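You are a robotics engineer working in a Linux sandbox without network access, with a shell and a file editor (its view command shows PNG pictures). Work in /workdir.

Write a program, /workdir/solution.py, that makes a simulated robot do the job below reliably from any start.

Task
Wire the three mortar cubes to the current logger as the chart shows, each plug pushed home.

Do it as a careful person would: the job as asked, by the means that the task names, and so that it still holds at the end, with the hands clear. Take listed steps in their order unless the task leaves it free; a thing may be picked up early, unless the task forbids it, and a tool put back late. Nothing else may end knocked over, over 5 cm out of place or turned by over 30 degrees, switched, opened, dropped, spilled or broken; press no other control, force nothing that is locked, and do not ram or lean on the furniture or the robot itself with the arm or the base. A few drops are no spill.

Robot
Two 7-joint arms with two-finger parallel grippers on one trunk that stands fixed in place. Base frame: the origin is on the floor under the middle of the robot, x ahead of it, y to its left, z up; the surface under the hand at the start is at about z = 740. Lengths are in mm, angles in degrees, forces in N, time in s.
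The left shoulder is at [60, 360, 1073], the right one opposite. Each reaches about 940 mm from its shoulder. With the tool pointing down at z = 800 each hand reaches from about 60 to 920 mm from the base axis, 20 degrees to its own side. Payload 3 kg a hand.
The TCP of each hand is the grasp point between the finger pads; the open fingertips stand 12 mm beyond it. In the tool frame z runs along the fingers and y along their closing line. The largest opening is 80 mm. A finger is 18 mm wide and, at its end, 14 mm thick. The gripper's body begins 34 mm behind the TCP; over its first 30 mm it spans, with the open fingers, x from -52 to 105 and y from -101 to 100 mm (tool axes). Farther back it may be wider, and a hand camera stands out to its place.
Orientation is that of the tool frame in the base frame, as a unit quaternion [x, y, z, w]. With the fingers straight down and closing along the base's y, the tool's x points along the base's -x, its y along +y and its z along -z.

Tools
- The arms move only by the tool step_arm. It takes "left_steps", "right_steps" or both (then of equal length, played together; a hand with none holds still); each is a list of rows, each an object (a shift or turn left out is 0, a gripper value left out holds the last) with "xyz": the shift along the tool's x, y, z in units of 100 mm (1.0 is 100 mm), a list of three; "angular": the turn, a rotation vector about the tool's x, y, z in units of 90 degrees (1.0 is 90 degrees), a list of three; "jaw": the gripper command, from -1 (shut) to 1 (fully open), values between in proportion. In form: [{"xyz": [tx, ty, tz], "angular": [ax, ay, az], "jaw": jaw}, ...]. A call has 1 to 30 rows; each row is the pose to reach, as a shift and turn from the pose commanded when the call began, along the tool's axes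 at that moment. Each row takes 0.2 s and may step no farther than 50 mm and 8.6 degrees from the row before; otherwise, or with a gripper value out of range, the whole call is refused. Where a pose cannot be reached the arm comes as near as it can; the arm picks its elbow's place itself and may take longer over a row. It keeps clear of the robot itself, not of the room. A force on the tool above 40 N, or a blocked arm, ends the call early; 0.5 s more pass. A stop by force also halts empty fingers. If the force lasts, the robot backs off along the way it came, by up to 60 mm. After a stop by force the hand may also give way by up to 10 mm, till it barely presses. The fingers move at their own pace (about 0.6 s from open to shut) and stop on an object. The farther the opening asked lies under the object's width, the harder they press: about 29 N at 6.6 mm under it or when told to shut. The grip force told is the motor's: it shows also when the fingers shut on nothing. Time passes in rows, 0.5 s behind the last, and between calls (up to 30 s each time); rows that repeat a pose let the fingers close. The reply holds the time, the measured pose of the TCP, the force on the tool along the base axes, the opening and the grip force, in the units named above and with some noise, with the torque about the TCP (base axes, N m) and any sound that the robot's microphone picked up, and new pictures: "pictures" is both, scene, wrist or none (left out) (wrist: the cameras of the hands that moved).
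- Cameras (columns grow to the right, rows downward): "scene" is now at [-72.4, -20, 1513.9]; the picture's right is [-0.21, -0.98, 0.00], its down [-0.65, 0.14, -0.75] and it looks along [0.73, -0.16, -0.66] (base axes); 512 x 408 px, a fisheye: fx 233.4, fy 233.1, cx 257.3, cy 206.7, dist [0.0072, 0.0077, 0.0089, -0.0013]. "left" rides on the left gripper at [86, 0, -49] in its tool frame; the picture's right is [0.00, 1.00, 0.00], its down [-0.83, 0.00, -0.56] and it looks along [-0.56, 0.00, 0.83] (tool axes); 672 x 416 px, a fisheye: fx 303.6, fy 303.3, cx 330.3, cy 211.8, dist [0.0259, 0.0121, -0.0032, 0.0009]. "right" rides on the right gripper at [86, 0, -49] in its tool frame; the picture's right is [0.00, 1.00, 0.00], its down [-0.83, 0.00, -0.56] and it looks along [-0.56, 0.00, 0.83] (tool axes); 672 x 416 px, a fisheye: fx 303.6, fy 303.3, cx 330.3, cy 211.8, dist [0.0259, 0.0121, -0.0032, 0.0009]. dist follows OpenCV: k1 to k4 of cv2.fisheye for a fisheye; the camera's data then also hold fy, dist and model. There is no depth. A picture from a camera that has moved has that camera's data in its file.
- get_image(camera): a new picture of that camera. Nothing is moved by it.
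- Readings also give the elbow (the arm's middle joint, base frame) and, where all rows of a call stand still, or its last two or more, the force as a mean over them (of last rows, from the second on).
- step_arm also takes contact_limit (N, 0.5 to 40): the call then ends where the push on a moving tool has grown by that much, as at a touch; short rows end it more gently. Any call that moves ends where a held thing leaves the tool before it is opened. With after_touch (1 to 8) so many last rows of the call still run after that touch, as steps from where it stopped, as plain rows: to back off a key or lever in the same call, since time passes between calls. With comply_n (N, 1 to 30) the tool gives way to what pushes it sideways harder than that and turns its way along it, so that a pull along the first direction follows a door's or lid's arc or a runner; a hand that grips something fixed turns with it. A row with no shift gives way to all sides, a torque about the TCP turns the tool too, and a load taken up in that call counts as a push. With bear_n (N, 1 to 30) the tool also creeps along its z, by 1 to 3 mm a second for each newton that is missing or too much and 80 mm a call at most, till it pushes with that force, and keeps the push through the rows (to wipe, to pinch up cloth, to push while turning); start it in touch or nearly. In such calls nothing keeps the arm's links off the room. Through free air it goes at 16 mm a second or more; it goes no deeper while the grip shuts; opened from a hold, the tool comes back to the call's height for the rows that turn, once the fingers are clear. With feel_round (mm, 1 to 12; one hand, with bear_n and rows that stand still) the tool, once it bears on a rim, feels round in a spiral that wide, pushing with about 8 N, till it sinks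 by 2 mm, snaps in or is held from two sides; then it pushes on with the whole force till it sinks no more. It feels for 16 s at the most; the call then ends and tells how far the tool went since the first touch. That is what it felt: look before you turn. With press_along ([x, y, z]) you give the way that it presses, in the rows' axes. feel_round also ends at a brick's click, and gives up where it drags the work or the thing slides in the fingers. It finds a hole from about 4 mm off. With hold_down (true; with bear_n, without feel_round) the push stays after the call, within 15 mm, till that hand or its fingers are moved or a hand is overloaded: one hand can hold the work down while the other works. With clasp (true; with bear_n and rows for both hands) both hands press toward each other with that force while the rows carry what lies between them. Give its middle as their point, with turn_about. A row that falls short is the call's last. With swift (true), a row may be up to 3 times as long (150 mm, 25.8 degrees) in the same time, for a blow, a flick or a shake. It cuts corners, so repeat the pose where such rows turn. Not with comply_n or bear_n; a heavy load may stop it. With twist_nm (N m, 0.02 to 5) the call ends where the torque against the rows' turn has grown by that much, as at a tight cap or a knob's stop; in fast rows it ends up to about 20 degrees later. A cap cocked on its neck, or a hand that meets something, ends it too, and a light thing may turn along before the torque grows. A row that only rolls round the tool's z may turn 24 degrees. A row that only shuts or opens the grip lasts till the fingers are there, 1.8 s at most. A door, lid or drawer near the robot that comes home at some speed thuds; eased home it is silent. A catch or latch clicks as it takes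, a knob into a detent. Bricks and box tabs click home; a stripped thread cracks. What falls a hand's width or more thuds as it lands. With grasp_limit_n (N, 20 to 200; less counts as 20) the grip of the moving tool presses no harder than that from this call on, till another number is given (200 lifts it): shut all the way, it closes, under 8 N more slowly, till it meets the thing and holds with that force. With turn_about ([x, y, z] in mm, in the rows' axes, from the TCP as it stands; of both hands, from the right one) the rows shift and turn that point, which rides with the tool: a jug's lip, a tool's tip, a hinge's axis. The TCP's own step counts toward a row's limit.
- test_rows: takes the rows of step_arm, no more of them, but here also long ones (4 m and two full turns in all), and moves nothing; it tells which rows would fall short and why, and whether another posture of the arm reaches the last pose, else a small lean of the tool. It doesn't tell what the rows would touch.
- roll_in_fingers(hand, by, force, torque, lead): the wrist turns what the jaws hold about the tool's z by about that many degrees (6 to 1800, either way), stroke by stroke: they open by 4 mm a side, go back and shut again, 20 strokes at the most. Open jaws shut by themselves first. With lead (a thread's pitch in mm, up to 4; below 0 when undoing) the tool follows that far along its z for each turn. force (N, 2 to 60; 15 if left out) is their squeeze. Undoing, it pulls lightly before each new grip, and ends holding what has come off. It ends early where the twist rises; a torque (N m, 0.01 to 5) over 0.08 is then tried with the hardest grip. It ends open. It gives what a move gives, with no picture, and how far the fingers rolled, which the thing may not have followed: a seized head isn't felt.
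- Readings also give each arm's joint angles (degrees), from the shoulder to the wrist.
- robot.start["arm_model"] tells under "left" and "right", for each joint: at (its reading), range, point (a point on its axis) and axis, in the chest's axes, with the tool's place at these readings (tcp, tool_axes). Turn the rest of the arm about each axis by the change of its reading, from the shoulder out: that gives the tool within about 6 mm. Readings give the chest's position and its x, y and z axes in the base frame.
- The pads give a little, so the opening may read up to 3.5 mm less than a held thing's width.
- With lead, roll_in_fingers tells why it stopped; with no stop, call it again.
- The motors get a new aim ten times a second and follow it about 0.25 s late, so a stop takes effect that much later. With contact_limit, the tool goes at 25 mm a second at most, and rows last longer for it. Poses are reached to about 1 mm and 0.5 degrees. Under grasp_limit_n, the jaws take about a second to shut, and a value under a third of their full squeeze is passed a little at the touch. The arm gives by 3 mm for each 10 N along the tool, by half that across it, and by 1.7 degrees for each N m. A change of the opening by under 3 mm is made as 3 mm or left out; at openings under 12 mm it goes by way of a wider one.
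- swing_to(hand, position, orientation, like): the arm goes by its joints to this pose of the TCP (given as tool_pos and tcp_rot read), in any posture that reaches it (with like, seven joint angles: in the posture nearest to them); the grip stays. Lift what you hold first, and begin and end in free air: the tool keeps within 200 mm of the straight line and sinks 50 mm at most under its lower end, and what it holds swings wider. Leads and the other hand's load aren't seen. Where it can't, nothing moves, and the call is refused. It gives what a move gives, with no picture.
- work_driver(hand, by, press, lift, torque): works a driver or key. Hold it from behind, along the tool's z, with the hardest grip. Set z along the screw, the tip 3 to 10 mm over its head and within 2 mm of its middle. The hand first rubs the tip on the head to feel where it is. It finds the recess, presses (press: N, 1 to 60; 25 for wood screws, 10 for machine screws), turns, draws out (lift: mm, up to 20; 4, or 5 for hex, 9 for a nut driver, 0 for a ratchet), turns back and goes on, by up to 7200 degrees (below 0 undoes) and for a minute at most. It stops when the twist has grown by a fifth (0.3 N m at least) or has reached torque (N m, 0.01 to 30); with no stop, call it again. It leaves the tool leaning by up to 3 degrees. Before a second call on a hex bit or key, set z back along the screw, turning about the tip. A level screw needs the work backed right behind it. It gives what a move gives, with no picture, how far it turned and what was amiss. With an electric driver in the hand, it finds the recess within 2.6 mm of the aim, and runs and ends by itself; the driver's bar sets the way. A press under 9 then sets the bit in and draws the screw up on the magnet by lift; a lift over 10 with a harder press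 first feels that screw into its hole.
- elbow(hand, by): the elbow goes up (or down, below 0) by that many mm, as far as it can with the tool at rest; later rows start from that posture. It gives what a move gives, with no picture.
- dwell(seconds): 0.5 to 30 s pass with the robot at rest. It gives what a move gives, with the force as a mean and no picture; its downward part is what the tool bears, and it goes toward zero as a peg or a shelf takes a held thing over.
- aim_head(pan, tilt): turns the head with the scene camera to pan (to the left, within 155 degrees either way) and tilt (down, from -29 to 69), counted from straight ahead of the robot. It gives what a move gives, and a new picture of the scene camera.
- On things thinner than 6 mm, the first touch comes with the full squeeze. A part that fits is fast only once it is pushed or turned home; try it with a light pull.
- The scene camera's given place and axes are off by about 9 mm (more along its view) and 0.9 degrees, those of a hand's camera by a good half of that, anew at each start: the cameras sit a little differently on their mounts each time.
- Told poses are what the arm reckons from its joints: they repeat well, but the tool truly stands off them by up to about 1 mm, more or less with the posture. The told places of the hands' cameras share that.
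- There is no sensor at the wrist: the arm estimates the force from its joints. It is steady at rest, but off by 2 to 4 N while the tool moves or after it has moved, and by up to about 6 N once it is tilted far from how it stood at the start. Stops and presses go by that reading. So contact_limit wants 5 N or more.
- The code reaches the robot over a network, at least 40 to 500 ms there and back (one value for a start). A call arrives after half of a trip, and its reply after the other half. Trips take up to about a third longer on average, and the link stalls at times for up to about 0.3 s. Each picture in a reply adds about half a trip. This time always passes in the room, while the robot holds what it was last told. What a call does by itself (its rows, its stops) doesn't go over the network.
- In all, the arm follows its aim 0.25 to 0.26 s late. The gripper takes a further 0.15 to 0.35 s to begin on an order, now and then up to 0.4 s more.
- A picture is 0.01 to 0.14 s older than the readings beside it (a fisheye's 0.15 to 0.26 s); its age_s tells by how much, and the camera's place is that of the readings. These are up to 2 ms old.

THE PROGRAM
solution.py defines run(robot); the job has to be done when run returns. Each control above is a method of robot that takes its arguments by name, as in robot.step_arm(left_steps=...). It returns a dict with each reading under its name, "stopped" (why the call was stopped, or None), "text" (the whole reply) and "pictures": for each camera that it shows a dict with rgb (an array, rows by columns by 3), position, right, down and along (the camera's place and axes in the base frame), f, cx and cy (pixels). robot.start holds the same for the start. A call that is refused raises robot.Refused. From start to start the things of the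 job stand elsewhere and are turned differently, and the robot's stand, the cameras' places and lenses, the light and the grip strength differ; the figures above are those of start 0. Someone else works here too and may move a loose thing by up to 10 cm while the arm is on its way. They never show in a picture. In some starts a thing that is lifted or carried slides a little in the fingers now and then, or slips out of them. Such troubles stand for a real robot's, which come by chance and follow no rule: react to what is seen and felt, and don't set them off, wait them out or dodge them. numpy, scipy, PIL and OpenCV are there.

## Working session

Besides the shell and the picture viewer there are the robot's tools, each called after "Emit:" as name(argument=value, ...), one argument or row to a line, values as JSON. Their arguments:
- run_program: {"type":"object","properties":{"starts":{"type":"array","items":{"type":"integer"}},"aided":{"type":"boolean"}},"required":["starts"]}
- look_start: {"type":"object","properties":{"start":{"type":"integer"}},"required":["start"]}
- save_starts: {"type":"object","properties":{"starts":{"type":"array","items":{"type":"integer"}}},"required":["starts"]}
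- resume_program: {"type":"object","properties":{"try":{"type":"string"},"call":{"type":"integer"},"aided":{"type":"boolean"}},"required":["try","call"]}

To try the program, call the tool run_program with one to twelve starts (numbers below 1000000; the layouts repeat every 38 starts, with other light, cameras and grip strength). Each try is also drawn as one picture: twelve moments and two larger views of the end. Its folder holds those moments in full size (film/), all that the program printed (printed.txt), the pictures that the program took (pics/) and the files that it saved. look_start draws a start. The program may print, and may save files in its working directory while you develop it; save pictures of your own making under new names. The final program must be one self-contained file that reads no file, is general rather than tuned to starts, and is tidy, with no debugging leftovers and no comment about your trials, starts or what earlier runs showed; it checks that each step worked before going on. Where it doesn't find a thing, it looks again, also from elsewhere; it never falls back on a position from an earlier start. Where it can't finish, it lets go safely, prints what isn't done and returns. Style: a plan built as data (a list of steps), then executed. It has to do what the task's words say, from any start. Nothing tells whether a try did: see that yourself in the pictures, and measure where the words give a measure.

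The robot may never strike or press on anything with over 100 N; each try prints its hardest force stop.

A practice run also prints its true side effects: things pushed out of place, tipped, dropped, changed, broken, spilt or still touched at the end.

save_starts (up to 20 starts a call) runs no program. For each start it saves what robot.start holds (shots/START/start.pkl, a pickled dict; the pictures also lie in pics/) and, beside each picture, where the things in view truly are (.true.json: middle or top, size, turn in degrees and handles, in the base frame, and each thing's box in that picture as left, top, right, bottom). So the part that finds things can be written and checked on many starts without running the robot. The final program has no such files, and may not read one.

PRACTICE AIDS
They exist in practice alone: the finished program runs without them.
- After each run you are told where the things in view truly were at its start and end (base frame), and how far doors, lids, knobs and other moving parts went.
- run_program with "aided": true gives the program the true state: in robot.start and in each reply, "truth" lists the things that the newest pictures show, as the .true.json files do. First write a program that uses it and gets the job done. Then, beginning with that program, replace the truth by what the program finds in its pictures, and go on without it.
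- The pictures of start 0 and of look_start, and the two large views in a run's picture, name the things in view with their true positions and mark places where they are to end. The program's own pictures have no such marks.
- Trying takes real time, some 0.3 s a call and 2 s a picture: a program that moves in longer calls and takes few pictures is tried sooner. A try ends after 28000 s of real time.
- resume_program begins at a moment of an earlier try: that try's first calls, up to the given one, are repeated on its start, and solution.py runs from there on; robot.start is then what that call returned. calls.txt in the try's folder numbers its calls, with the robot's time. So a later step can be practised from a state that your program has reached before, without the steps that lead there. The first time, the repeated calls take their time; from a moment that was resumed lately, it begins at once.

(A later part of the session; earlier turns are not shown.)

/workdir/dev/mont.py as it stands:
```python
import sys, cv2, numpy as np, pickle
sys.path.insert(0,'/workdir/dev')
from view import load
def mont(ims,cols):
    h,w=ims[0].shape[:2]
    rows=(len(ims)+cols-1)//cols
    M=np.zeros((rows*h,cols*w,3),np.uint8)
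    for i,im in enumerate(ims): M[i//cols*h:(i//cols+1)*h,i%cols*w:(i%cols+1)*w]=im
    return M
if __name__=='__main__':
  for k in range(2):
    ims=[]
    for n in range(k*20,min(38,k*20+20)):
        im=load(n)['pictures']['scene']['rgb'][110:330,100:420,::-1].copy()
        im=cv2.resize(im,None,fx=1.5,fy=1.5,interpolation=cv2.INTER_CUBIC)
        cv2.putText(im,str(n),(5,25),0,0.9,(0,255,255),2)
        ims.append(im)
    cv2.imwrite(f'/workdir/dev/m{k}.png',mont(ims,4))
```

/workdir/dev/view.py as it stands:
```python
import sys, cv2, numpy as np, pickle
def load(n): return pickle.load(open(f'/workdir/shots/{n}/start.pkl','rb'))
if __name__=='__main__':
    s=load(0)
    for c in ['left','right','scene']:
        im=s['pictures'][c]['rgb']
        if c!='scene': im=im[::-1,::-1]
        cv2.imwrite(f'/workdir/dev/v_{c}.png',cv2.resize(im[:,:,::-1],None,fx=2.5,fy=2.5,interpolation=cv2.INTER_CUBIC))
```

View /workdir/dev/m0.png

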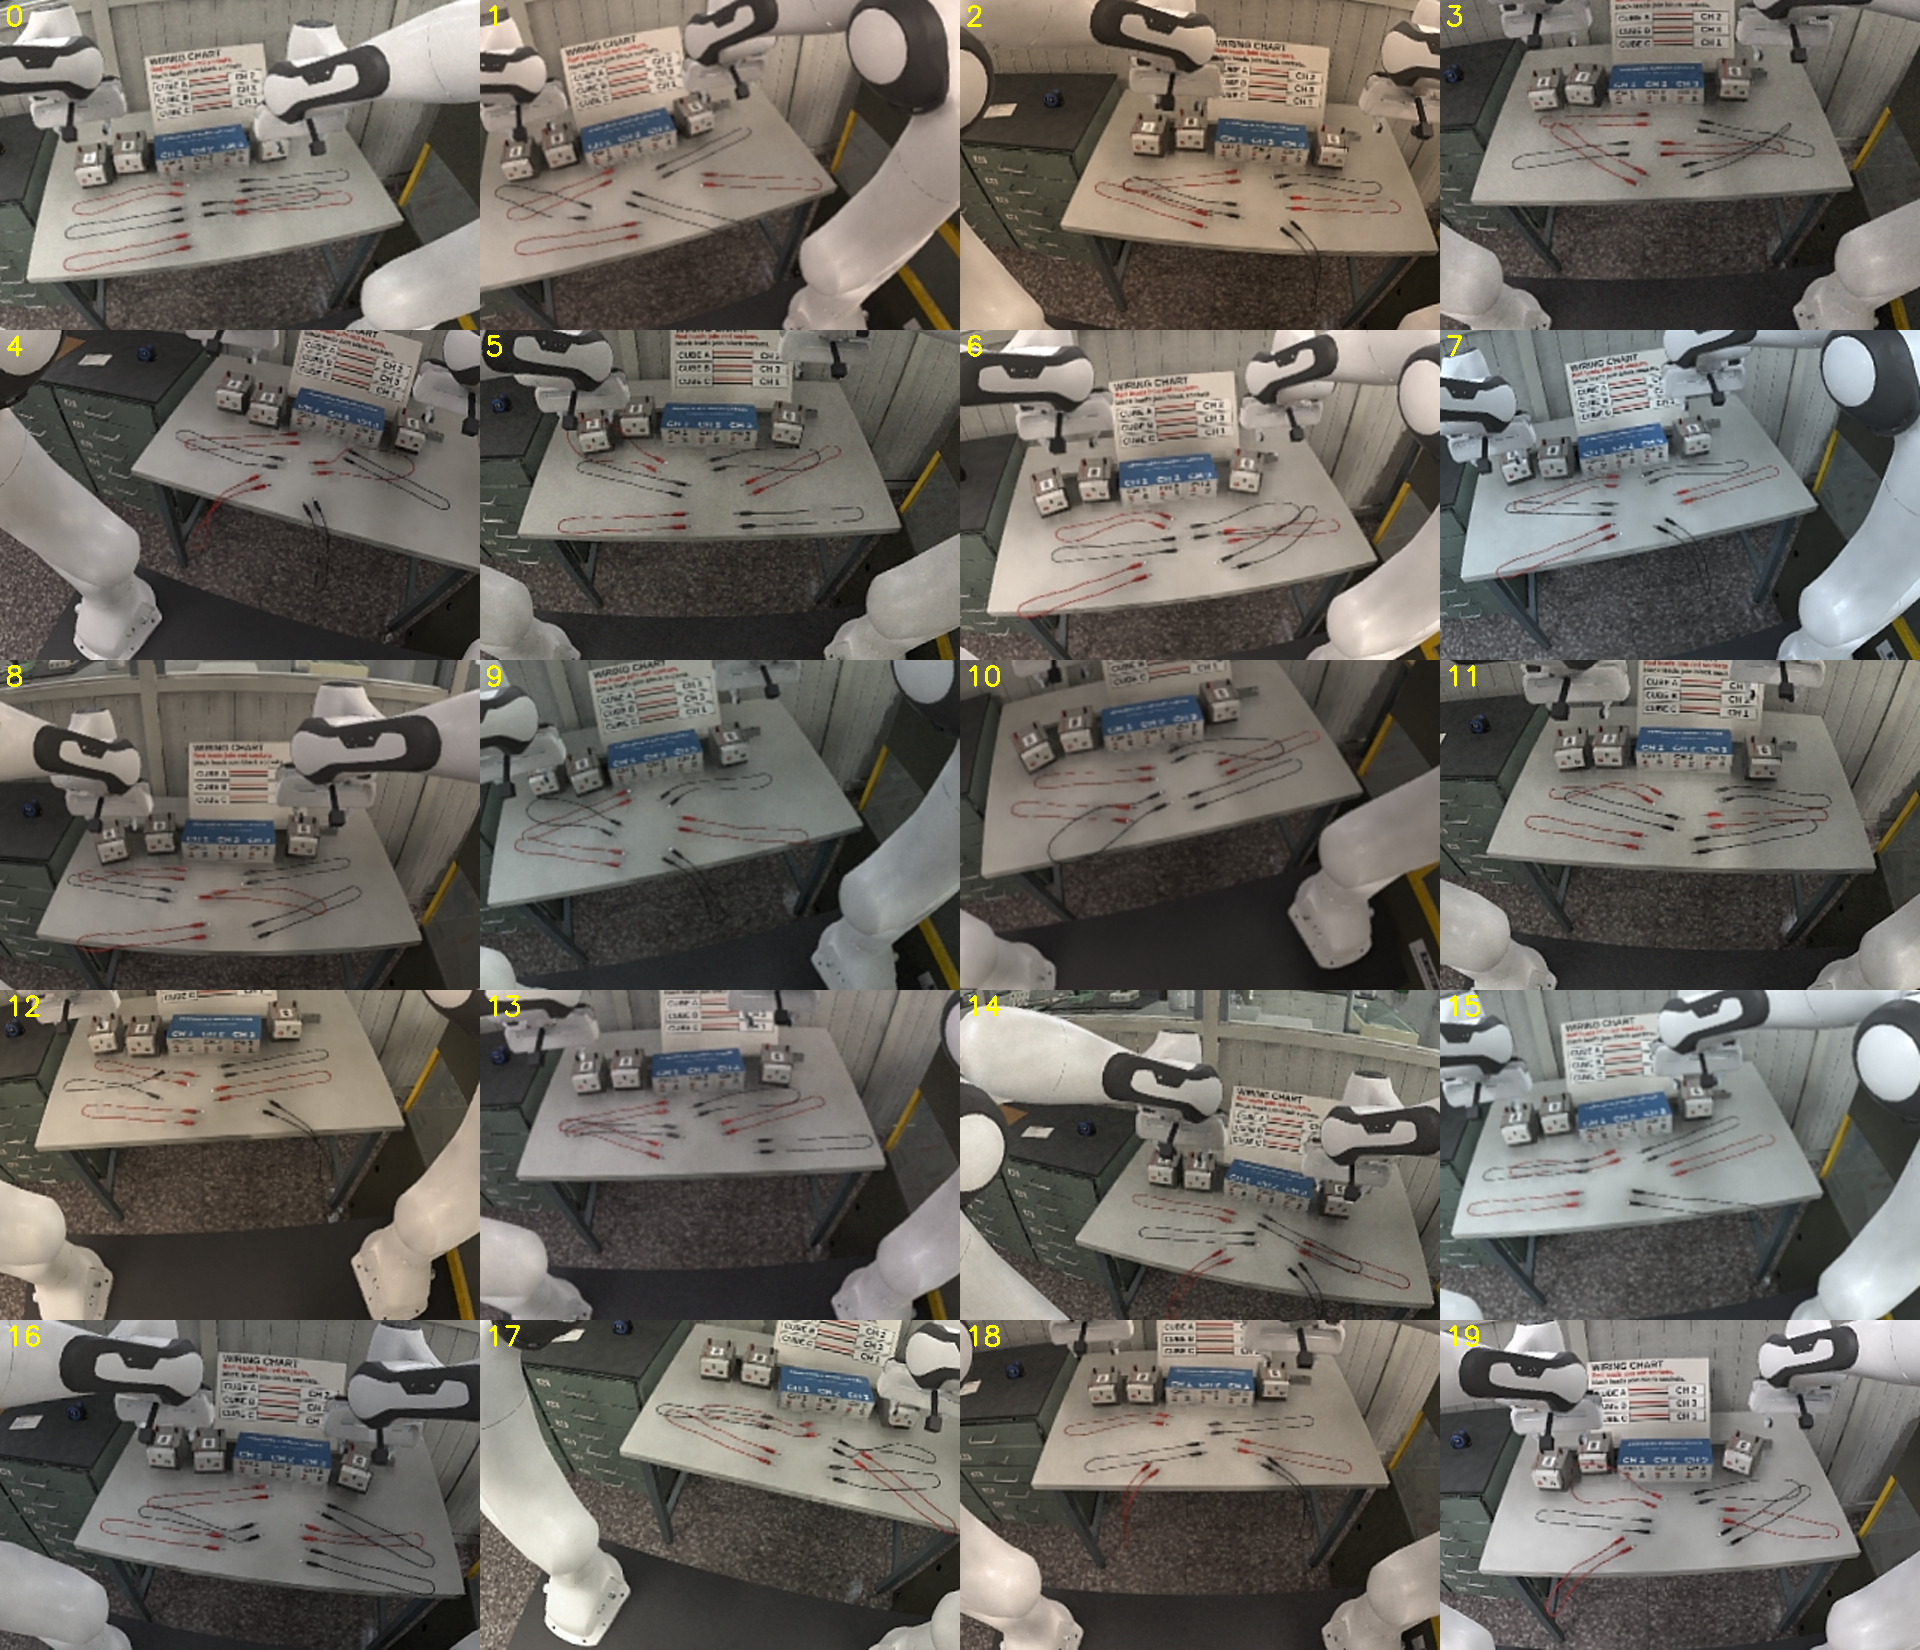

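View /workdir/dev/m1.png

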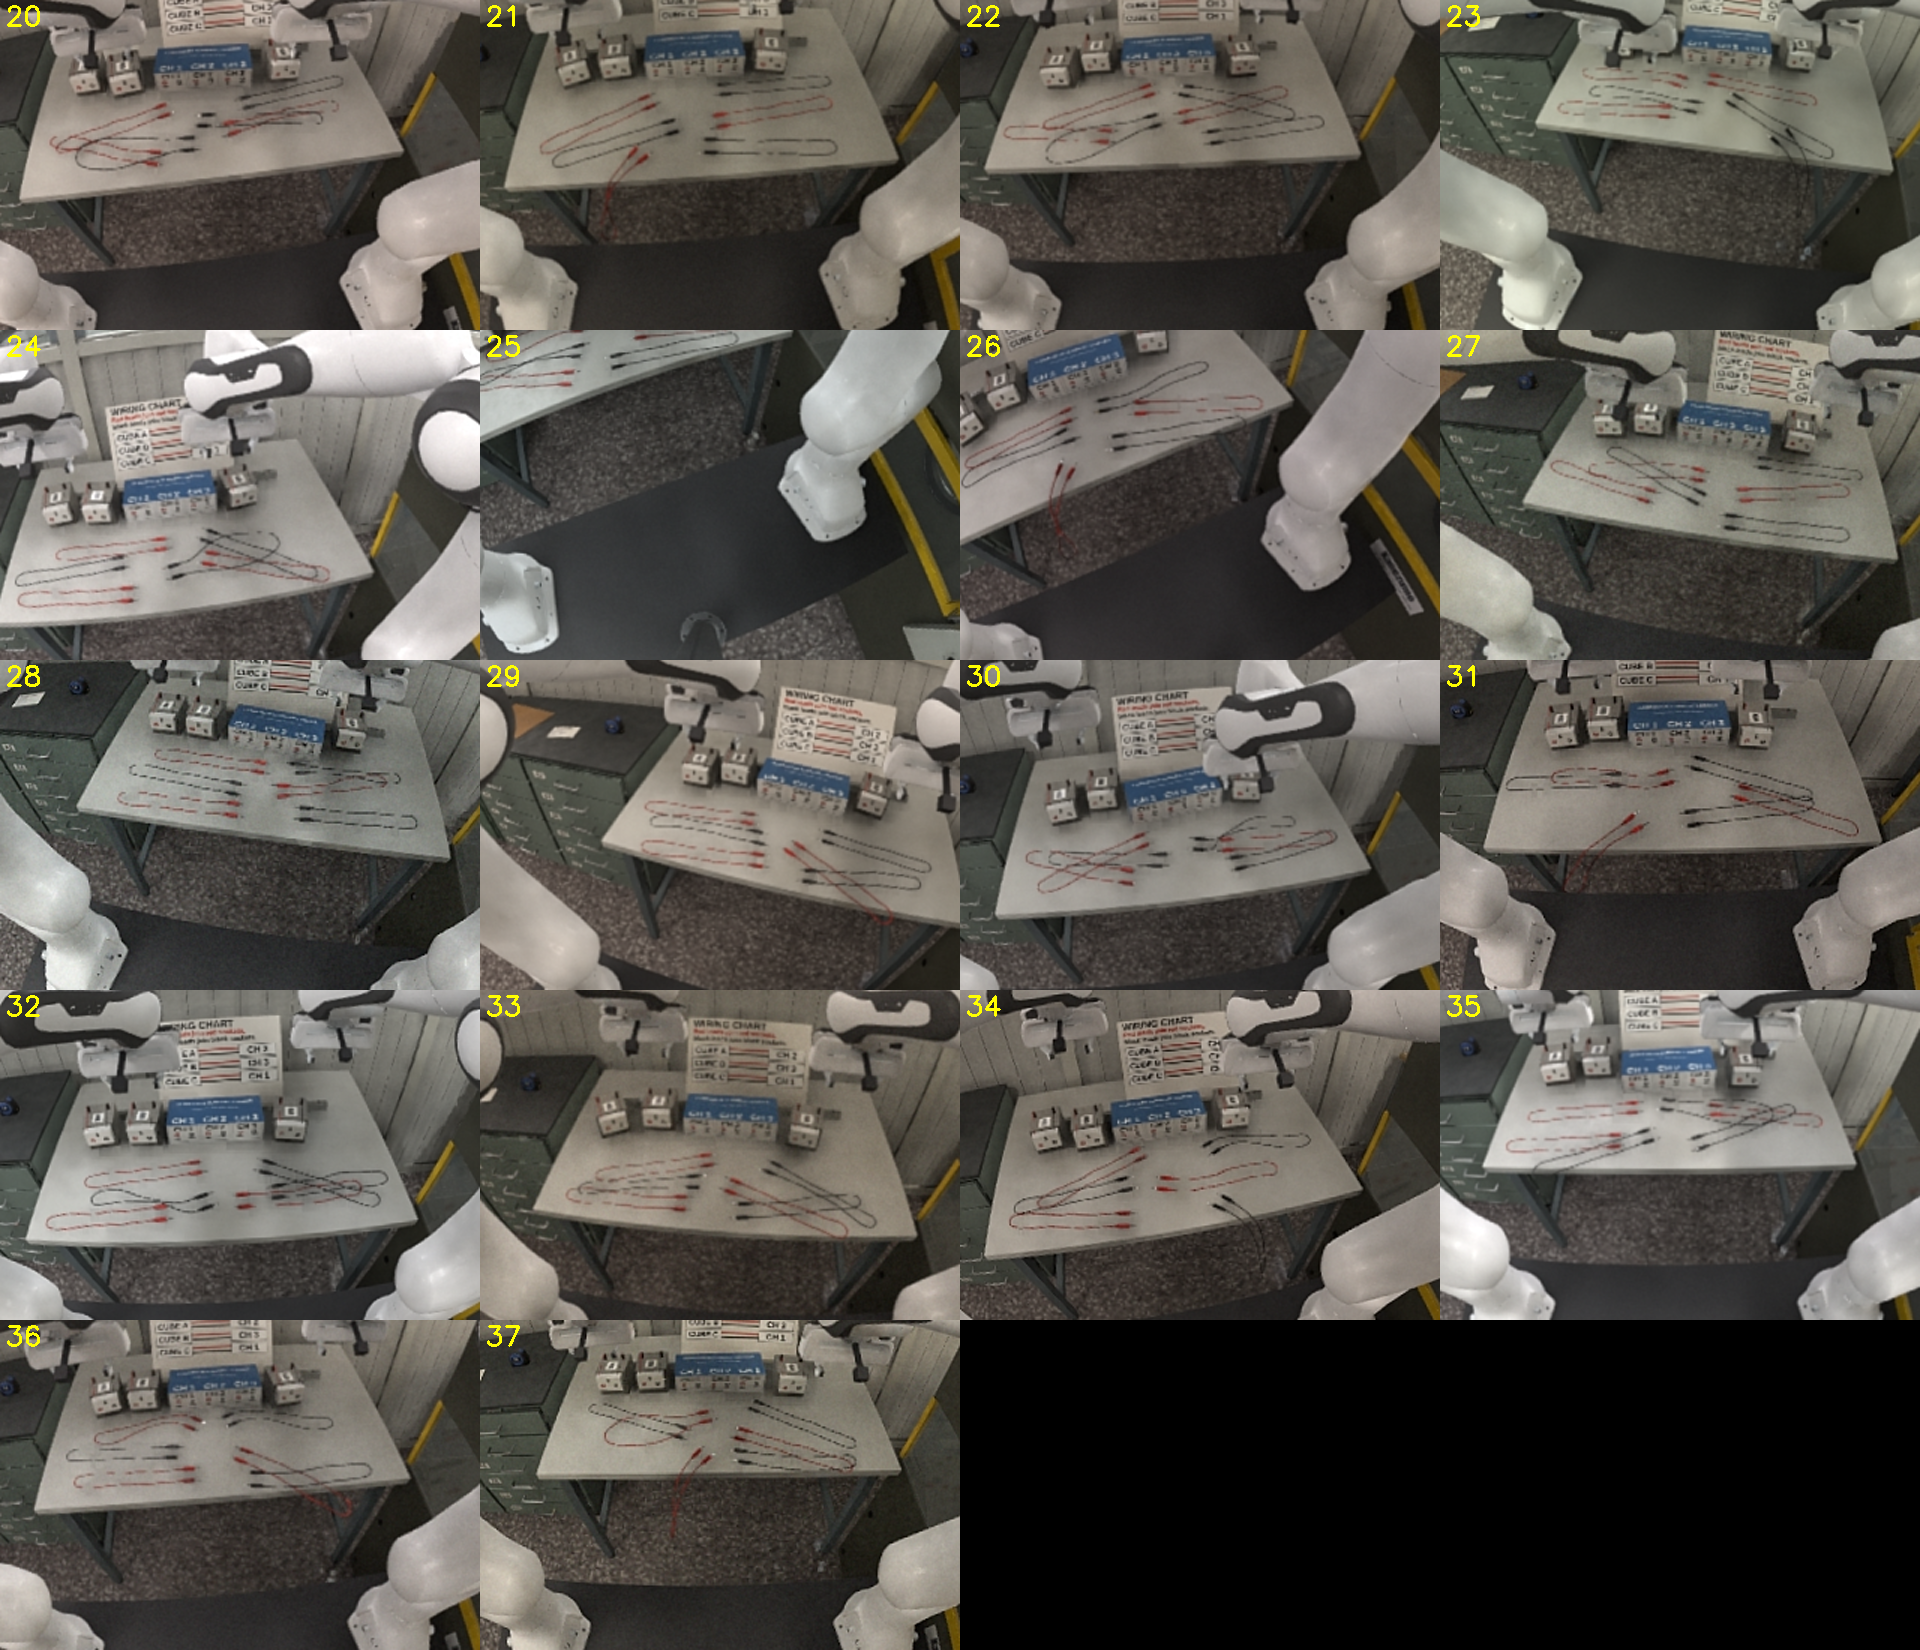

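```bash
cd /workdir && cat > dev/t1.py <<'E'
import json
names=set()
for n in range(38):
    T=json.load(open(f'shots/{n}/pics/000_scene.true.json'))['things']
    s=''
    for t in T:
        names.add(t['name'])
        if 'plug' in t['name']:
            c=t['centre']; s+=f"{t['name'][0]}{c[0]:.0f},{c[1]:.0f}"+(f",z{c[2]:.0f}")+f"/{t['yaw']:.0f}"+(f"t{t['tilt']}" if t['tilt']!=90 else '')+' '
    print(n,s)
print(names)
E
python3 dev/t1.py | sed 's/,z7/ /g' | cut -c1-260
cat > dev/t2.py <<'E'
from mont import *
ims=[]
for n in [1,4,5,17,19,23,30,32,35]:
    im=load(n)['pictures']['left']['rgb'][::-1,::-1,::-1].copy()
    cv2.putText(im,str(n),(5,25),0,0.9,(0,255,255),2)
    ims.append(im)
cv2.imwrite('/workdir/dev/m0.png',mont(ims,3))
E
cd dev; python3 t2.py
```

```text
0 r421,4 46/6 r461,8 46/6 b515,12 46/3 b555,14 46/3 r610,11 46/-14 r648,1 46/-14 b520,-56 46/-1 b560,-56 46/0 r509,-145 46/-5 r549,-149 46/-5 
1 r413,-18 46/-6 r453,-23 46/-6 b513,108 46/-16 b550,90 46/-30 r621,17 46/8 r664,3 46/10 b524,-23 46/-38 b556,-48 46/-38 r518,-248 46/-23 r555,-264 46/-23 
2 r476,71 46/-14 r516,63 46/-9 b516,-23 46/-7 b558,-14 46/-4 r647,-21 46/10 r686,-12 46/15 b481,-148 46/138t88 b504,-177 46/132t86 r557,-183 46/1 r597,-182 46/1 
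3 r421,84 46/-29 r454,62 46/-34 b516,107 46/-85t89 b558,111 46/-10 r627,57 46/-3 r666,53 46/-2 b437,-70 46/-160 b471,-51 46/-168 r512,8 46/3 r553,5 46/-8 
4 r492,171 46/37 r518,199 46/51 b572,161 46/10 b609,151 46/8 r690,124 46/24 r728,139 46/25 b463,45 48/119t94 b484,21 46/138t86 r593,34 46/23 r629,50 46/25 
5 r401,42 46/3 r441,44 46/3 b502,55 46/-17 b540,42 46/-17 r597,131 46/-30 r631,110 46/-26 b399,-113 46/2 b439,-112 46/2 r510,-155 46/28 r545,-136 46/28 
6 r397,29 46/16 r435,40 46/16 b468,-57 46/-1 b508,-58 46/-1 r555,-35 46/-31 r588,-57 46/-31 b389,-217 46/8 b418,-180 46/18 r474,-212 46/-3 r511,-207 46/2 
7 r525,2 46/14 r564,11 46/13 b606,2 46/-15 b644,-9 46/-15 r719,-30 46/-14 r757,-40 46/-13 b519,-127 46/139t89 b541,-157 46/141t86 r597,-223 46/7 r636,-218 46/7 
8 r463,79 46/-180 r502,87 46/12 b581,195 46/-8 b620,189 46/-8 r670,160 46/-2 r709,158 46/33 b467,-68 46/24 b504,-52 46/25 r598,94 46/3 r617,54 46/13 
9 r421,122 46/-21 r459,110 46/-23 b528,135 46/-40 b559,109 46/-41 r636,74 46/12 r675,80 46/13 b409,-3 46/-44 b427,-31 46/-59t87 r495,-62 46/-25 r531,-79 46/-27 
10 r394,49 46/-17 r432,37 46/-13 b414,-57 46/13 b453,-47 46/13 r509,-34 46/-10 r548,-41 46/-10 b388,-137 46/10 b427,-130 46/10 r476,-249 46/12 r515,-241 46/17 
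11 r423,131 46/-9 r462,124 46/-9 b487,43 46/-15 b525,32 46/-15 r582,111 46/-33 r615,89 46/-32 b416,-32 46/16 b456,-25 46/14 r499,-67 46/8 r539,-59 46/7 
12 r468,87 46/-10 r508,80 46/-10 b669,179 46/7t89 b570,190 46/-33 r614,105 46/-23 r649,85 46/-14 b491,-115 46/149 b523,-138 46/136 r546,4 46/10 r585,11 46/10 
13 r481,134 46/-20 r524,136 46/-43 b551,81 46/-9 b587,93 46/-9 r651,120 46/6 r690,122 46/13 b485,-154 46/1 b525,-154 46/1 r558,-65 46/19 r595,-51 46/19 
14 r532,93 46/-1t87 r556,124 46/39t86 b611,37 46/10 b650,44 46/10 r686,125 46/-10 r725,117 46/-10 b535,-83 46/136t89 b560,-111 46/128t88 r612,-109 46/-22 r650,-120 46/-21 
15 r493,176 46/1 r533,177 46/1 b612,152 46/-1 b652,151 46/-1 r641,54 46/20 r679,66 46/20 b480,25 46/-16 b518,13 46/-17 r562,-114 46/14 r601,-104 46/14 
16 r393,160 46/1 r433,160 46/178 b447,62 46/36 b481,83 46/40 r589,57 46/17 r627,68 46/17 b385,-79 46/-11 b424,-87 46/-11 r461,-67 46/1 r500,-72 46/-15 
17 r492,49 46/-11 r531,42 46/-13 b616,76 46/2 b658,71 46/14 r628,-62 46/24 r665,-47 46/24 b488,-137 46/-2 b525,-124 46/11 r563,-194 46/-114 r600,-212 46/-30 
18 r519,128 46/44 r540,154 46/51t87 b586,5 46/11 b625,13 46/11 r713,124 46/-13 r752,114 46/-13 b541,-178 46/143 b562,-199 46/133 r598,-113 46/164 r637,-123 46/-13 
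19 r445,79 46/30 r477,100 46/16 b498,31 46/-9 b537,24 46/-9 r591,13 46/-32 r625,-8 46/-46 b447,-198 46/-57t89 b482,-176 46/112t91 r525,-186 46/-111t88 r566,-197 46/-19 
20 r433,115 46/-12 r470,105 46/27 b465,17 46/-1 b505,14 46/-4 r601,78 46/18 r641,88 46/18 b544,-8 46/-6 b581,-24 46/-5 r501,-89 46/16 r541,-82 46/5 
21 r389,110 46/39 r413,139 46/53 b460,31 46/15 b499,41 46/15 r558,94 46/25 r594,111 46/25 b389,-44 46/-5 b429,-48 46/-5 r467,-83 46/9 r506,-77 46/9 
22 r499,190 46/-7 r539,185 46/5 b551,48 46/17 b590,60 46/17 r675,68 46/19 r713,81 46/22 b481,-96 46/9 b520,-90 46/9 r558,-26 46/16 r596,-14 46/10 
23 r554,160 46/5 r594,163 46/92 b585,86 46/0 b625,84 46/-2 r685,149 46/-14 r723,138 46/-14 b524,-143 46/139t89 b561,-187 46/128t86 r712,57 46/-5 r752,53 46/-5 
24 r417,152 46/-2 r457,150 46/-2 b529,175 46/5 b569,178 46/5 r580,51 46/-1 r620,50 46/-1 b475,31 46/11 b514,39 46/9 r508,-59 46/-20 r545,-73 46/-20 
25 r519,119 46/-24 r557,104 46/-22 b605,77 46/-27 b644,60 46/-7 r705,56 46/-25 r742,39 46/-29 b520,-9 46/-7 b560,-14 46/-7 r597,-95 46/-13 r636,-104 46/-13 
26 r426,61 46/45 r451,89 46/54 b516,35 46/-2 b559,49 46/5 r584,26 46/-3 r625,19 46/4 b434,-59 46/-15 b473,-70 46/-15 r516,-150 46/-22 r553,-165 46/-22 
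27 r501,198 46/-11 r540,188 46/-8 b520,65 46/-21 b556,49 46/-21 r604,62 46/-88t89 r644,67 46/-10 b455,-25 46/2 b495,-24 46/2 r553,-60 46/14 r591,-51 46/14 
28 r469,95 46/2 r509,96 46/2 b542,106 46/-5 b582,102 46/-5 r638,45 46/-2 r678,43 46/-2 b486,-82 46/5 b526,-79 46/5 r554,-14 46/20 r595,-11 46/5 
29 r526,91 46/8 r565,96 46/8 b605,104 46/0 b648,117 46/1 r676,153 46/6 r716,157 46/8 b510,-34 46/-58 b546,-36 46/-51t89 r601,31 46/-27 r633,6 46/-28 
30 r442,70 46/-15 r484,69 46/-105t87 b490,-14 46/-10 b529,-30 46/-5 r572,19 46/-60t89 r613,30 46/-5 b449,-221 46/7 b489,-215 46/3 r518,-197 46/1 r558,-201 46/8 
31 r336,79 46/-144t88 r366,103 46/-136 b466,146 46/3 b506,146 46/11 r473,2 46/20 r511,15 46/20 b338,-43 46/7 b378,-37 46/9 r420,-170 46/-109t89 r456,-186 46/-30 
32 r389,160 46/5 r429,163 46/43 b424,41 46/22 b462,54 46/21 r540,70 46/6 r580,74 46/6 b440,-129 46/-1 b477,-134 46/-81t88 r417,-37 46/2 r456,-35 46/1 
33 r431,127 46/1 r471,128 46/6 b507,98 46/3 b548,104 46/12 r593,67 46/16 r632,78 46/16 b417,-20 46/-2 b461,-23 46/-84t89 r502,16 46/-21 r541,2 46/-22 
34 r410,54 46/-9 r450,48 46/-8 b528,35 46/7 b570,45 46/1 r640,-17 46/21 r678,-2 46/24 b425,-181 46/143t88 b447,-212 46/139t86 r513,-46 46/-18 r551,-59 46/-18 
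35 r496,156 46/-84t89 r537,157 46/3 b516,63 46/22 b554,78 46/23 r624,115 46/5 r663,118 46/5 b485,-64 46/25 b523,-53 46/22 r611,-110 46/0 r650,-111 46/-4 
36 r480,51 46/-2 r520,50 46/-2 b565,99 46/-5 b605,95 46/-5 r673,47 46/-34 r706,24 46/-33 b448,-106 46/-20 b490,-110 46/-96t89 r540,-74 46/-33 r574,-94 46/-30 
37 r523,3 46/45 r546,31 46/52t87 b600,86 46/-22 b637,70 46/-24 r668,-1 46/16 r706,11 46/16 b508,-84 46/-13 b549,-75 46/-5 r595,-77 46/-18 r631,-91 46/-22 
{'red plug', 'black plug', 'black lead', 'red lead'}
```

View /workdir/dev/m0.png

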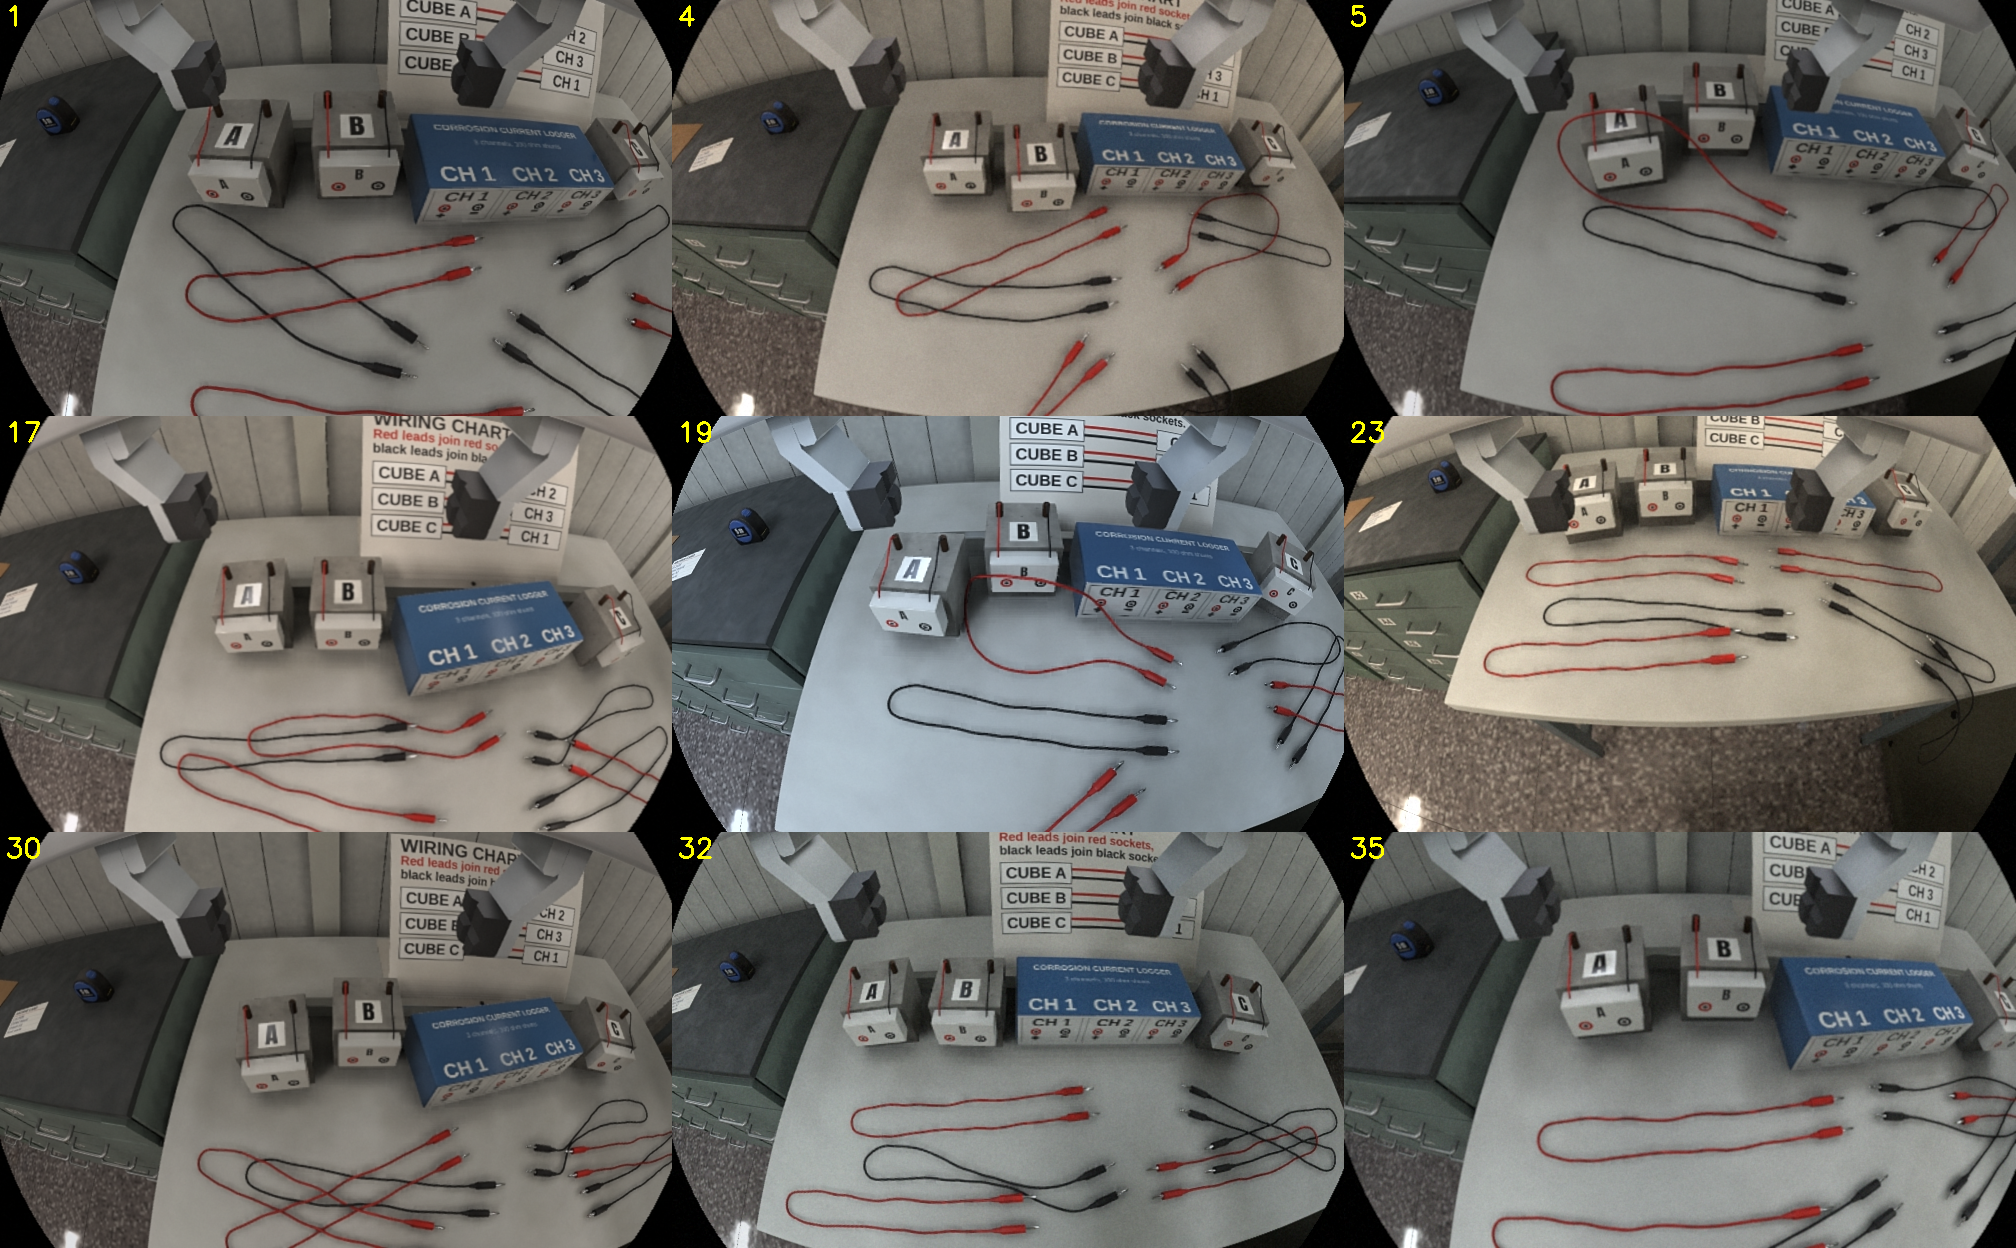

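```bash
cd /workdir && cat > dev/base.py <<'E'
import math, pickle, time
import numpy as np, cv2
from scipy.spatial.transform import Rotation as Rot

def tool_rot(yaw=0.0, tilt=0.0, roll=0.0):
    down = np.diag([-1.0, 1.0, -1.0])
    return Rot.from_euler('ZYX', [yaw, -tilt, roll], degrees=True).as_matrix() @ down

class Rig:
    def __init__(s, robot):
        s.robot = robot; s.last = robot.start; s.log = []
    def pose(s, h):
        return np.array(s.last[h + '_tool_pos'], float), Rot.from_quat(s.last[h + '_tcp_rot']).as_matrix()
    def call(s, name, **kw):
        r = getattr(s.robot, name)(**kw)
        if 'left_tool_pos' in r: s.last = r
        s.log.append((name, kw, r))
        return r
    def move(s, h, p, R=None, jaw=None, step=40.0, turn=8.0, pictures='none', **kw):
        p0, R0 = s.pose(h)
        R = R0 if R is None else R
        d = R0.T @ (np.array(p, float) - p0); w = Rot.from_matrix(R0.T @ R).as_rotvec(degrees=True)
        n = max(1, math.ceil(np.linalg.norm(d) / step), math.ceil(np.linalg.norm(w) / turn))
        if n > 30:
            s.move(h, (p0 + p) / 2, R0 @ Rot.from_rotvec(w / 2, degrees=True).as_matrix(), jaw, step, turn, **kw)
            return s.move(h, p, R, jaw, step, turn, pictures, **kw)
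        rows = [{'xyz': (d * i / n / 100).tolist(), 'angular': (w * i / n / 90).tolist()} for i in range(1, n + 1)]
        if jaw is not None:
            for r in rows: r['jaw'] = jaw
        return s.call('step_arm', **{h + '_steps': rows}, pictures=pictures, **kw)
    def shot(s, c):
        return s.call('get_image', camera=c)['pictures'][c]
    def save(s):
        pickle.dump(s.log, open('log.pkl', 'wb'))
E
cat > dev/e1.py <<'E'
def run(robot):
    g = Rig(robot)
    t0=time.time()
    r=g.move('right',[450,-350,1000],tool_rot())
    print(r['text'])
    for p in ([620,300,900],[680,300,860],[680,180,860],[660,40,860],[660,-40,860],[620,-40,800],[620,200,800]):
        r=g.move('left',p,tool_rot())
        print(p,r['left_tool_pos'],r['left_tcp_rot'],r['t'],r['stopped'],time.time()-t0)
        r=g.call('get_image',camera='left')
    print(r.keys(), r['text'])
    g.move('left',[560,150,950],tool_rot())
    g.move('right',[560,-130,900],tool_rot())
    r=g.move('left',[560,150,880],tool_rot(-90,35))
    print(r['text'])
    g.shot('left'); g.shot('scene'); g.shot('right')
    g.move('right',[560,-130,900],tool_rot(),jaw=-0.72)
    g.call('dwell',seconds=1.0)
    g.shot('left'); g.shot('right')
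    r=g.call('test_rows',left_steps=[{'xyz':[0,0,0],'angular':[0,0,1.0]},{'xyz':[0,0,0],'angular':[0,0,2.0]},{'xyz':[0,0,0],'angular':[0,0,-1.0]}])
    print(r)
    print(time.time()-t0)
    g.save()
E
cat dev/base.py dev/e1.py > solution.py
```

```text
(no output)
```

Emit:
run_program(
  starts=[0],
)

```text
start 0: the program ran to its end; ended at 27 s after 26 calls; force stops 0; side effects: none; picture: runs/003_start0/film.png
truly, at the start (base frame, mm): red lead middle [423.0, 198.0, 742.0]; red plug middle [421.0, 4.0, 746.0], turned 6.0 degrees; red plug middle [461.0, 8.0, 746.0], turned 6.0 degrees; black lead middle [524.0, 205.0, 742.0]; black plug middle [515.0, 12.0, 746.0], turned 3.0 degrees; black plug middle [555.0, 14.0, 746.0], turned 3.0 degrees; red lead middle [624.0, 194.0, 742.0]; red plug middle [610.0, 11.0, 746.0], turned -14.0 degrees; red plug middle [648.0, 1.0, 746.0], turned -14.0 degrees; black lead middle [537.0, -249.0, 742.0]; black plug middle [520.0, -56.0, 746.0], turned -1.0 degrees; black plug middle [560.0, -56.0, 746.0], turned 0.0 degrees; red lead middle [512.0, -339.0, 743.0]; red plug middle [509.0, -145.0, 746.0], turned -5.0 degrees; red plug middle [549.0, -149.0, 746.0], turned -5.0 degrees; black lead middle [598.0, -373.0, 742.0]
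truly, at the end (base frame, mm): red lead middle [423.0, 198.0, 742.0]; red plug middle [421.0, 4.0, 746.0], turned 6.0 degrees; red plug middle [461.0, 8.0, 746.0], turned 6.0 degrees; black lead middle [524.0, 205.0, 742.0]; black plug middle [515.0, 12.0, 746.0], turned 3.0 degrees; black plug middle [555.0, 14.0, 746.0], turned 3.0 degrees; red lead middle [624.0, 194.0, 742.0]; red plug middle [610.0, 11.0, 746.0], turned -14.0 degrees; red plug middle [648.0, 1.0, 746.0], turned -14.0 degrees; black lead middle [537.0, -249.0, 742.0]; black plug middle [520.0, -56.0, 746.0], turned -1.0 degrees; black plug middle [560.0, -56.0, 746.0], turned 0.0 degrees; red lead middle [512.0, -339.0, 743.0]; red plug middle [509.0, -145.0, 746.0], turned -5.0 degrees; red plug middle [549.0, -149.0, 746.0], turned -5.0 degrees; black lead middle [598.0, -373.0, 742.0]
 4.9, 128.0, 0.9, 61.4, 19.5]
left_elbow: [86.1, 345.9, 1397.9]
right_tool_pos: [450.0, -350.2, 999.7]
right_tcp_rot: [0.0, 1.0, 0.001, 0.001]
right_contact_force: [-1.2, 0.0, 0.1]
right_ft_torque: [-0.09, -0.15, -0.08]
right_gripper_width: 80.0
right_grip_force: 0.1
right_joint angles: [1.5, -22.0, -0.2, 153.1, 0.1, 48.8, 1.3]
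right_elbow: [18.2, -360.9, 1397.0]
right joints allow a turn about the tool's z of: [160.0, -250.0]
chest position: [0.0, 0.1, 1073.2]
chest axes: [[1.0, 0.0, 0.0], [0.0, 1.0, -0.0001], [0.0, 0.0001, 1.0]]
head pan, tilt: [-12.3, 41.3]
[620, 300, 900] [619.7, 299.8, 900.5] [0.002, 1.0, -0.001, -0.001] 3.1 None 2.1053123474121094
[680, 300, 860] [680.2, 301.0, 860.1] [-0.003, 1.0, 0.0, -0.001] 4.4 None 4.010436296463013
[680, 180, 860] [680.6, 179.6, 859.2] [0.0, 1.0, 0.002, 0.0] 6.2 None 6.009716272354126
[660, 40, 860] [659.4, 40.1, 860.6] [0.0, 1.0, 0.002, 0.0] 7.9 None 8.362208127975464
[660, -40, 860] [659.5, -39.5, 860.6] [0.001, 1.0, -0.001, 0.003] 9.5 None 10.310199499130249
[620, -40, 800] [619.3, -40.5, 799.7] [0.002, 1.0, -0.003, -0.001] 10.9 None 12.105247735977173
[620, 200, 800] [619.3, 200.0, 801.2] [-0.002, 1.0, -0.001, 0.001] 13.3 None 14.509982585906982
dict_keys(['stopped', 'text', 'taken', 'pictures']) taken
t: 21.2
left_tool_pos: [560.6, 150.1, 880.5]
left_tcp_rot: [0.674, 0.675, -0.212, 0.214]
left_contact_force: [-0.4, 2.2, 1.9]
left_ft_torque: [-0.08, -0.1, 0.02]
left_gripper_width: 80.0
left_grip_force: 0.1
left_joint angles: [-8.1, 17.6, 25.8, 131.6, 52.7, 33.3, -119.1]
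left_elbow: [230.1, 348.1, 1351.8]
right_tool_pos: [559.8, -130.8, 900.4]
right_tcp_rot: [0.0, 1.0, 0.0, 0.001]
right_contact_force: [0.1, -1.0, -0.3]
right_ft_torque: [0.01, -0.06, 0.09]
right_gripper_width: 80.0
right_grip_force: 0.1
right_joint angles: [12.8, 14.9, 11.8, 127.2, -4.9, 38.2, 28.1]
right_elbow: [211.1, -308.2, 1358.2]
left joints allow a turn about the tool's z of: [170.0, -240.0]
chest position: [0.1, 0.1, 1073.2]
chest axes: [[1.0, 0.0, -0.0001], [0.0, 1.0, -0.0001], [0.0001, 0.0001, 1.0]]
head pan, tilt: [-12.3, 41.3]
{'stopped': None, 'text': 'left hand would fall short: row 2 (row 2: joint 2, 7 at its end (1 is at the shoulder); short by 1.0 mm and 5.0 degrees; another posture of the arm reaches the last pose)', 'left hand would fall short': 'row 2 (row 2: joint 2, 7 at its end (1 is at the shoulder); short by 1.0 mm and 5.0 degrees; another posture of the arm reaches the last pose)', 'pictures': {}}
29.020556211471558
```

```bash
cd /workdir && ls runs/003_start0 runs/003_start0/*/ | head -80; cat runs/003_start0/calls.txt | cut -c1-150 | head -30; cat > dev/show.py <<'E'
import sys, cv2, numpy as np
sys.path.insert(0,'/workdir/dev')
from mont import mont
def show(files, cols=2, z=1.0, out='/workdir/dev/m0.png', crop=None):
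    ims=[]
    for f in files:
        im=cv2.imread(f)
        if im.shape[1]==672: im=im[::-1,::-1].copy()
        else:
            b=np.zeros((416,672,3),np.uint8); im=cv2.resize(im,None,fx=min(672/im.shape[1],416/im.shape[0]),fy=min(672/im.shape[1],416/im.shape[0]),interpolation=cv2.INTER_AREA); b[:im.shape[0],:im.shape[1]]=im[:416,:672]; im=b
        if crop: im=im[crop[1]:crop[3],crop[0]:crop[2]]
        im=cv2.resize(im,None,fx=z,fy=z,interpolation=cv2.INTER_CUBIC)
        cv2.putText(im,f.split('/')[-1][:-4],(5,16),0,0.55,(0,255,255),1)
        ims.append(im)
    cv2.imwrite(out,mont(ims,cols))
if __name__=='__main__':
    a=sys.argv[1:]
    crop=None
    if ',' in a[2]: crop=[int(x) for x in a.pop(2).split(',')]
    show(a[2:],int(a[0]),float(a[1]),crop=crop)
E
```

```text
runs/003_start0:
calls.txt
film
film.png
log.pkl
pics
printed.txt
solution.py

runs/003_start0/film/:
00_0s.png
01_0s.png
02_6s.png
03_6s.png
04_13s.png
05_13s.png
06_21s.png
07_21s.png
08_22s.png
09_22s.png
10_27s.png
11_27s.png

runs/003_start0/pics/:
000_left.json
000_left.png
000_right.json
000_right.png
000_scene.json
000_scene.png
003_left.json
003_left.png
005_left.json
005_left.png
008_left.json
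008_left.png
010_left.json
010_left.png
012_left.json
012_left.png
014_left.json
014_left.png
017_left.json
017_left.png
022_left.json
022_left.png
023_scene.json
023_scene.png
024_right.json
024_right.png
027_left.json
027_left.png
028_right.json
028_right.png
1 1.2 s step_arm
2 3.1 s step_arm
3 3.3 s get_image
4 4.4 s step_arm
5 4.6 s get_image
6 6.2 s step_arm
7 6.4 s get_image
8 7.9 s step_arm
9 8.1 s get_image
10 9.5 s step_arm
11 9.6 s get_image
12 10.9 s step_arm
13 11.1 s get_image
14 13.3 s step_arm
15 13.4 s get_image
16 15.2 s step_arm
17 18.0 s step_arm
18 21.2 s step_arm
19 21.4 s get_image
20 21.6 s get_image
21 21.9 s get_image
22 24.2 s step_arm
23 25.9 s dwell
24 26.1 s get_image
25 26.4 s get_image
26 26.6 s test_rows
```

```bash
cd /workdir && P=runs/003_start0/pics; python3 dev/show.py 2 1.4 $P/005_left.png $P/010_left.png $P/014_left.png $P/017_left.png $P/027_left.png $P/028_right.png
```

```text
(no output)
```

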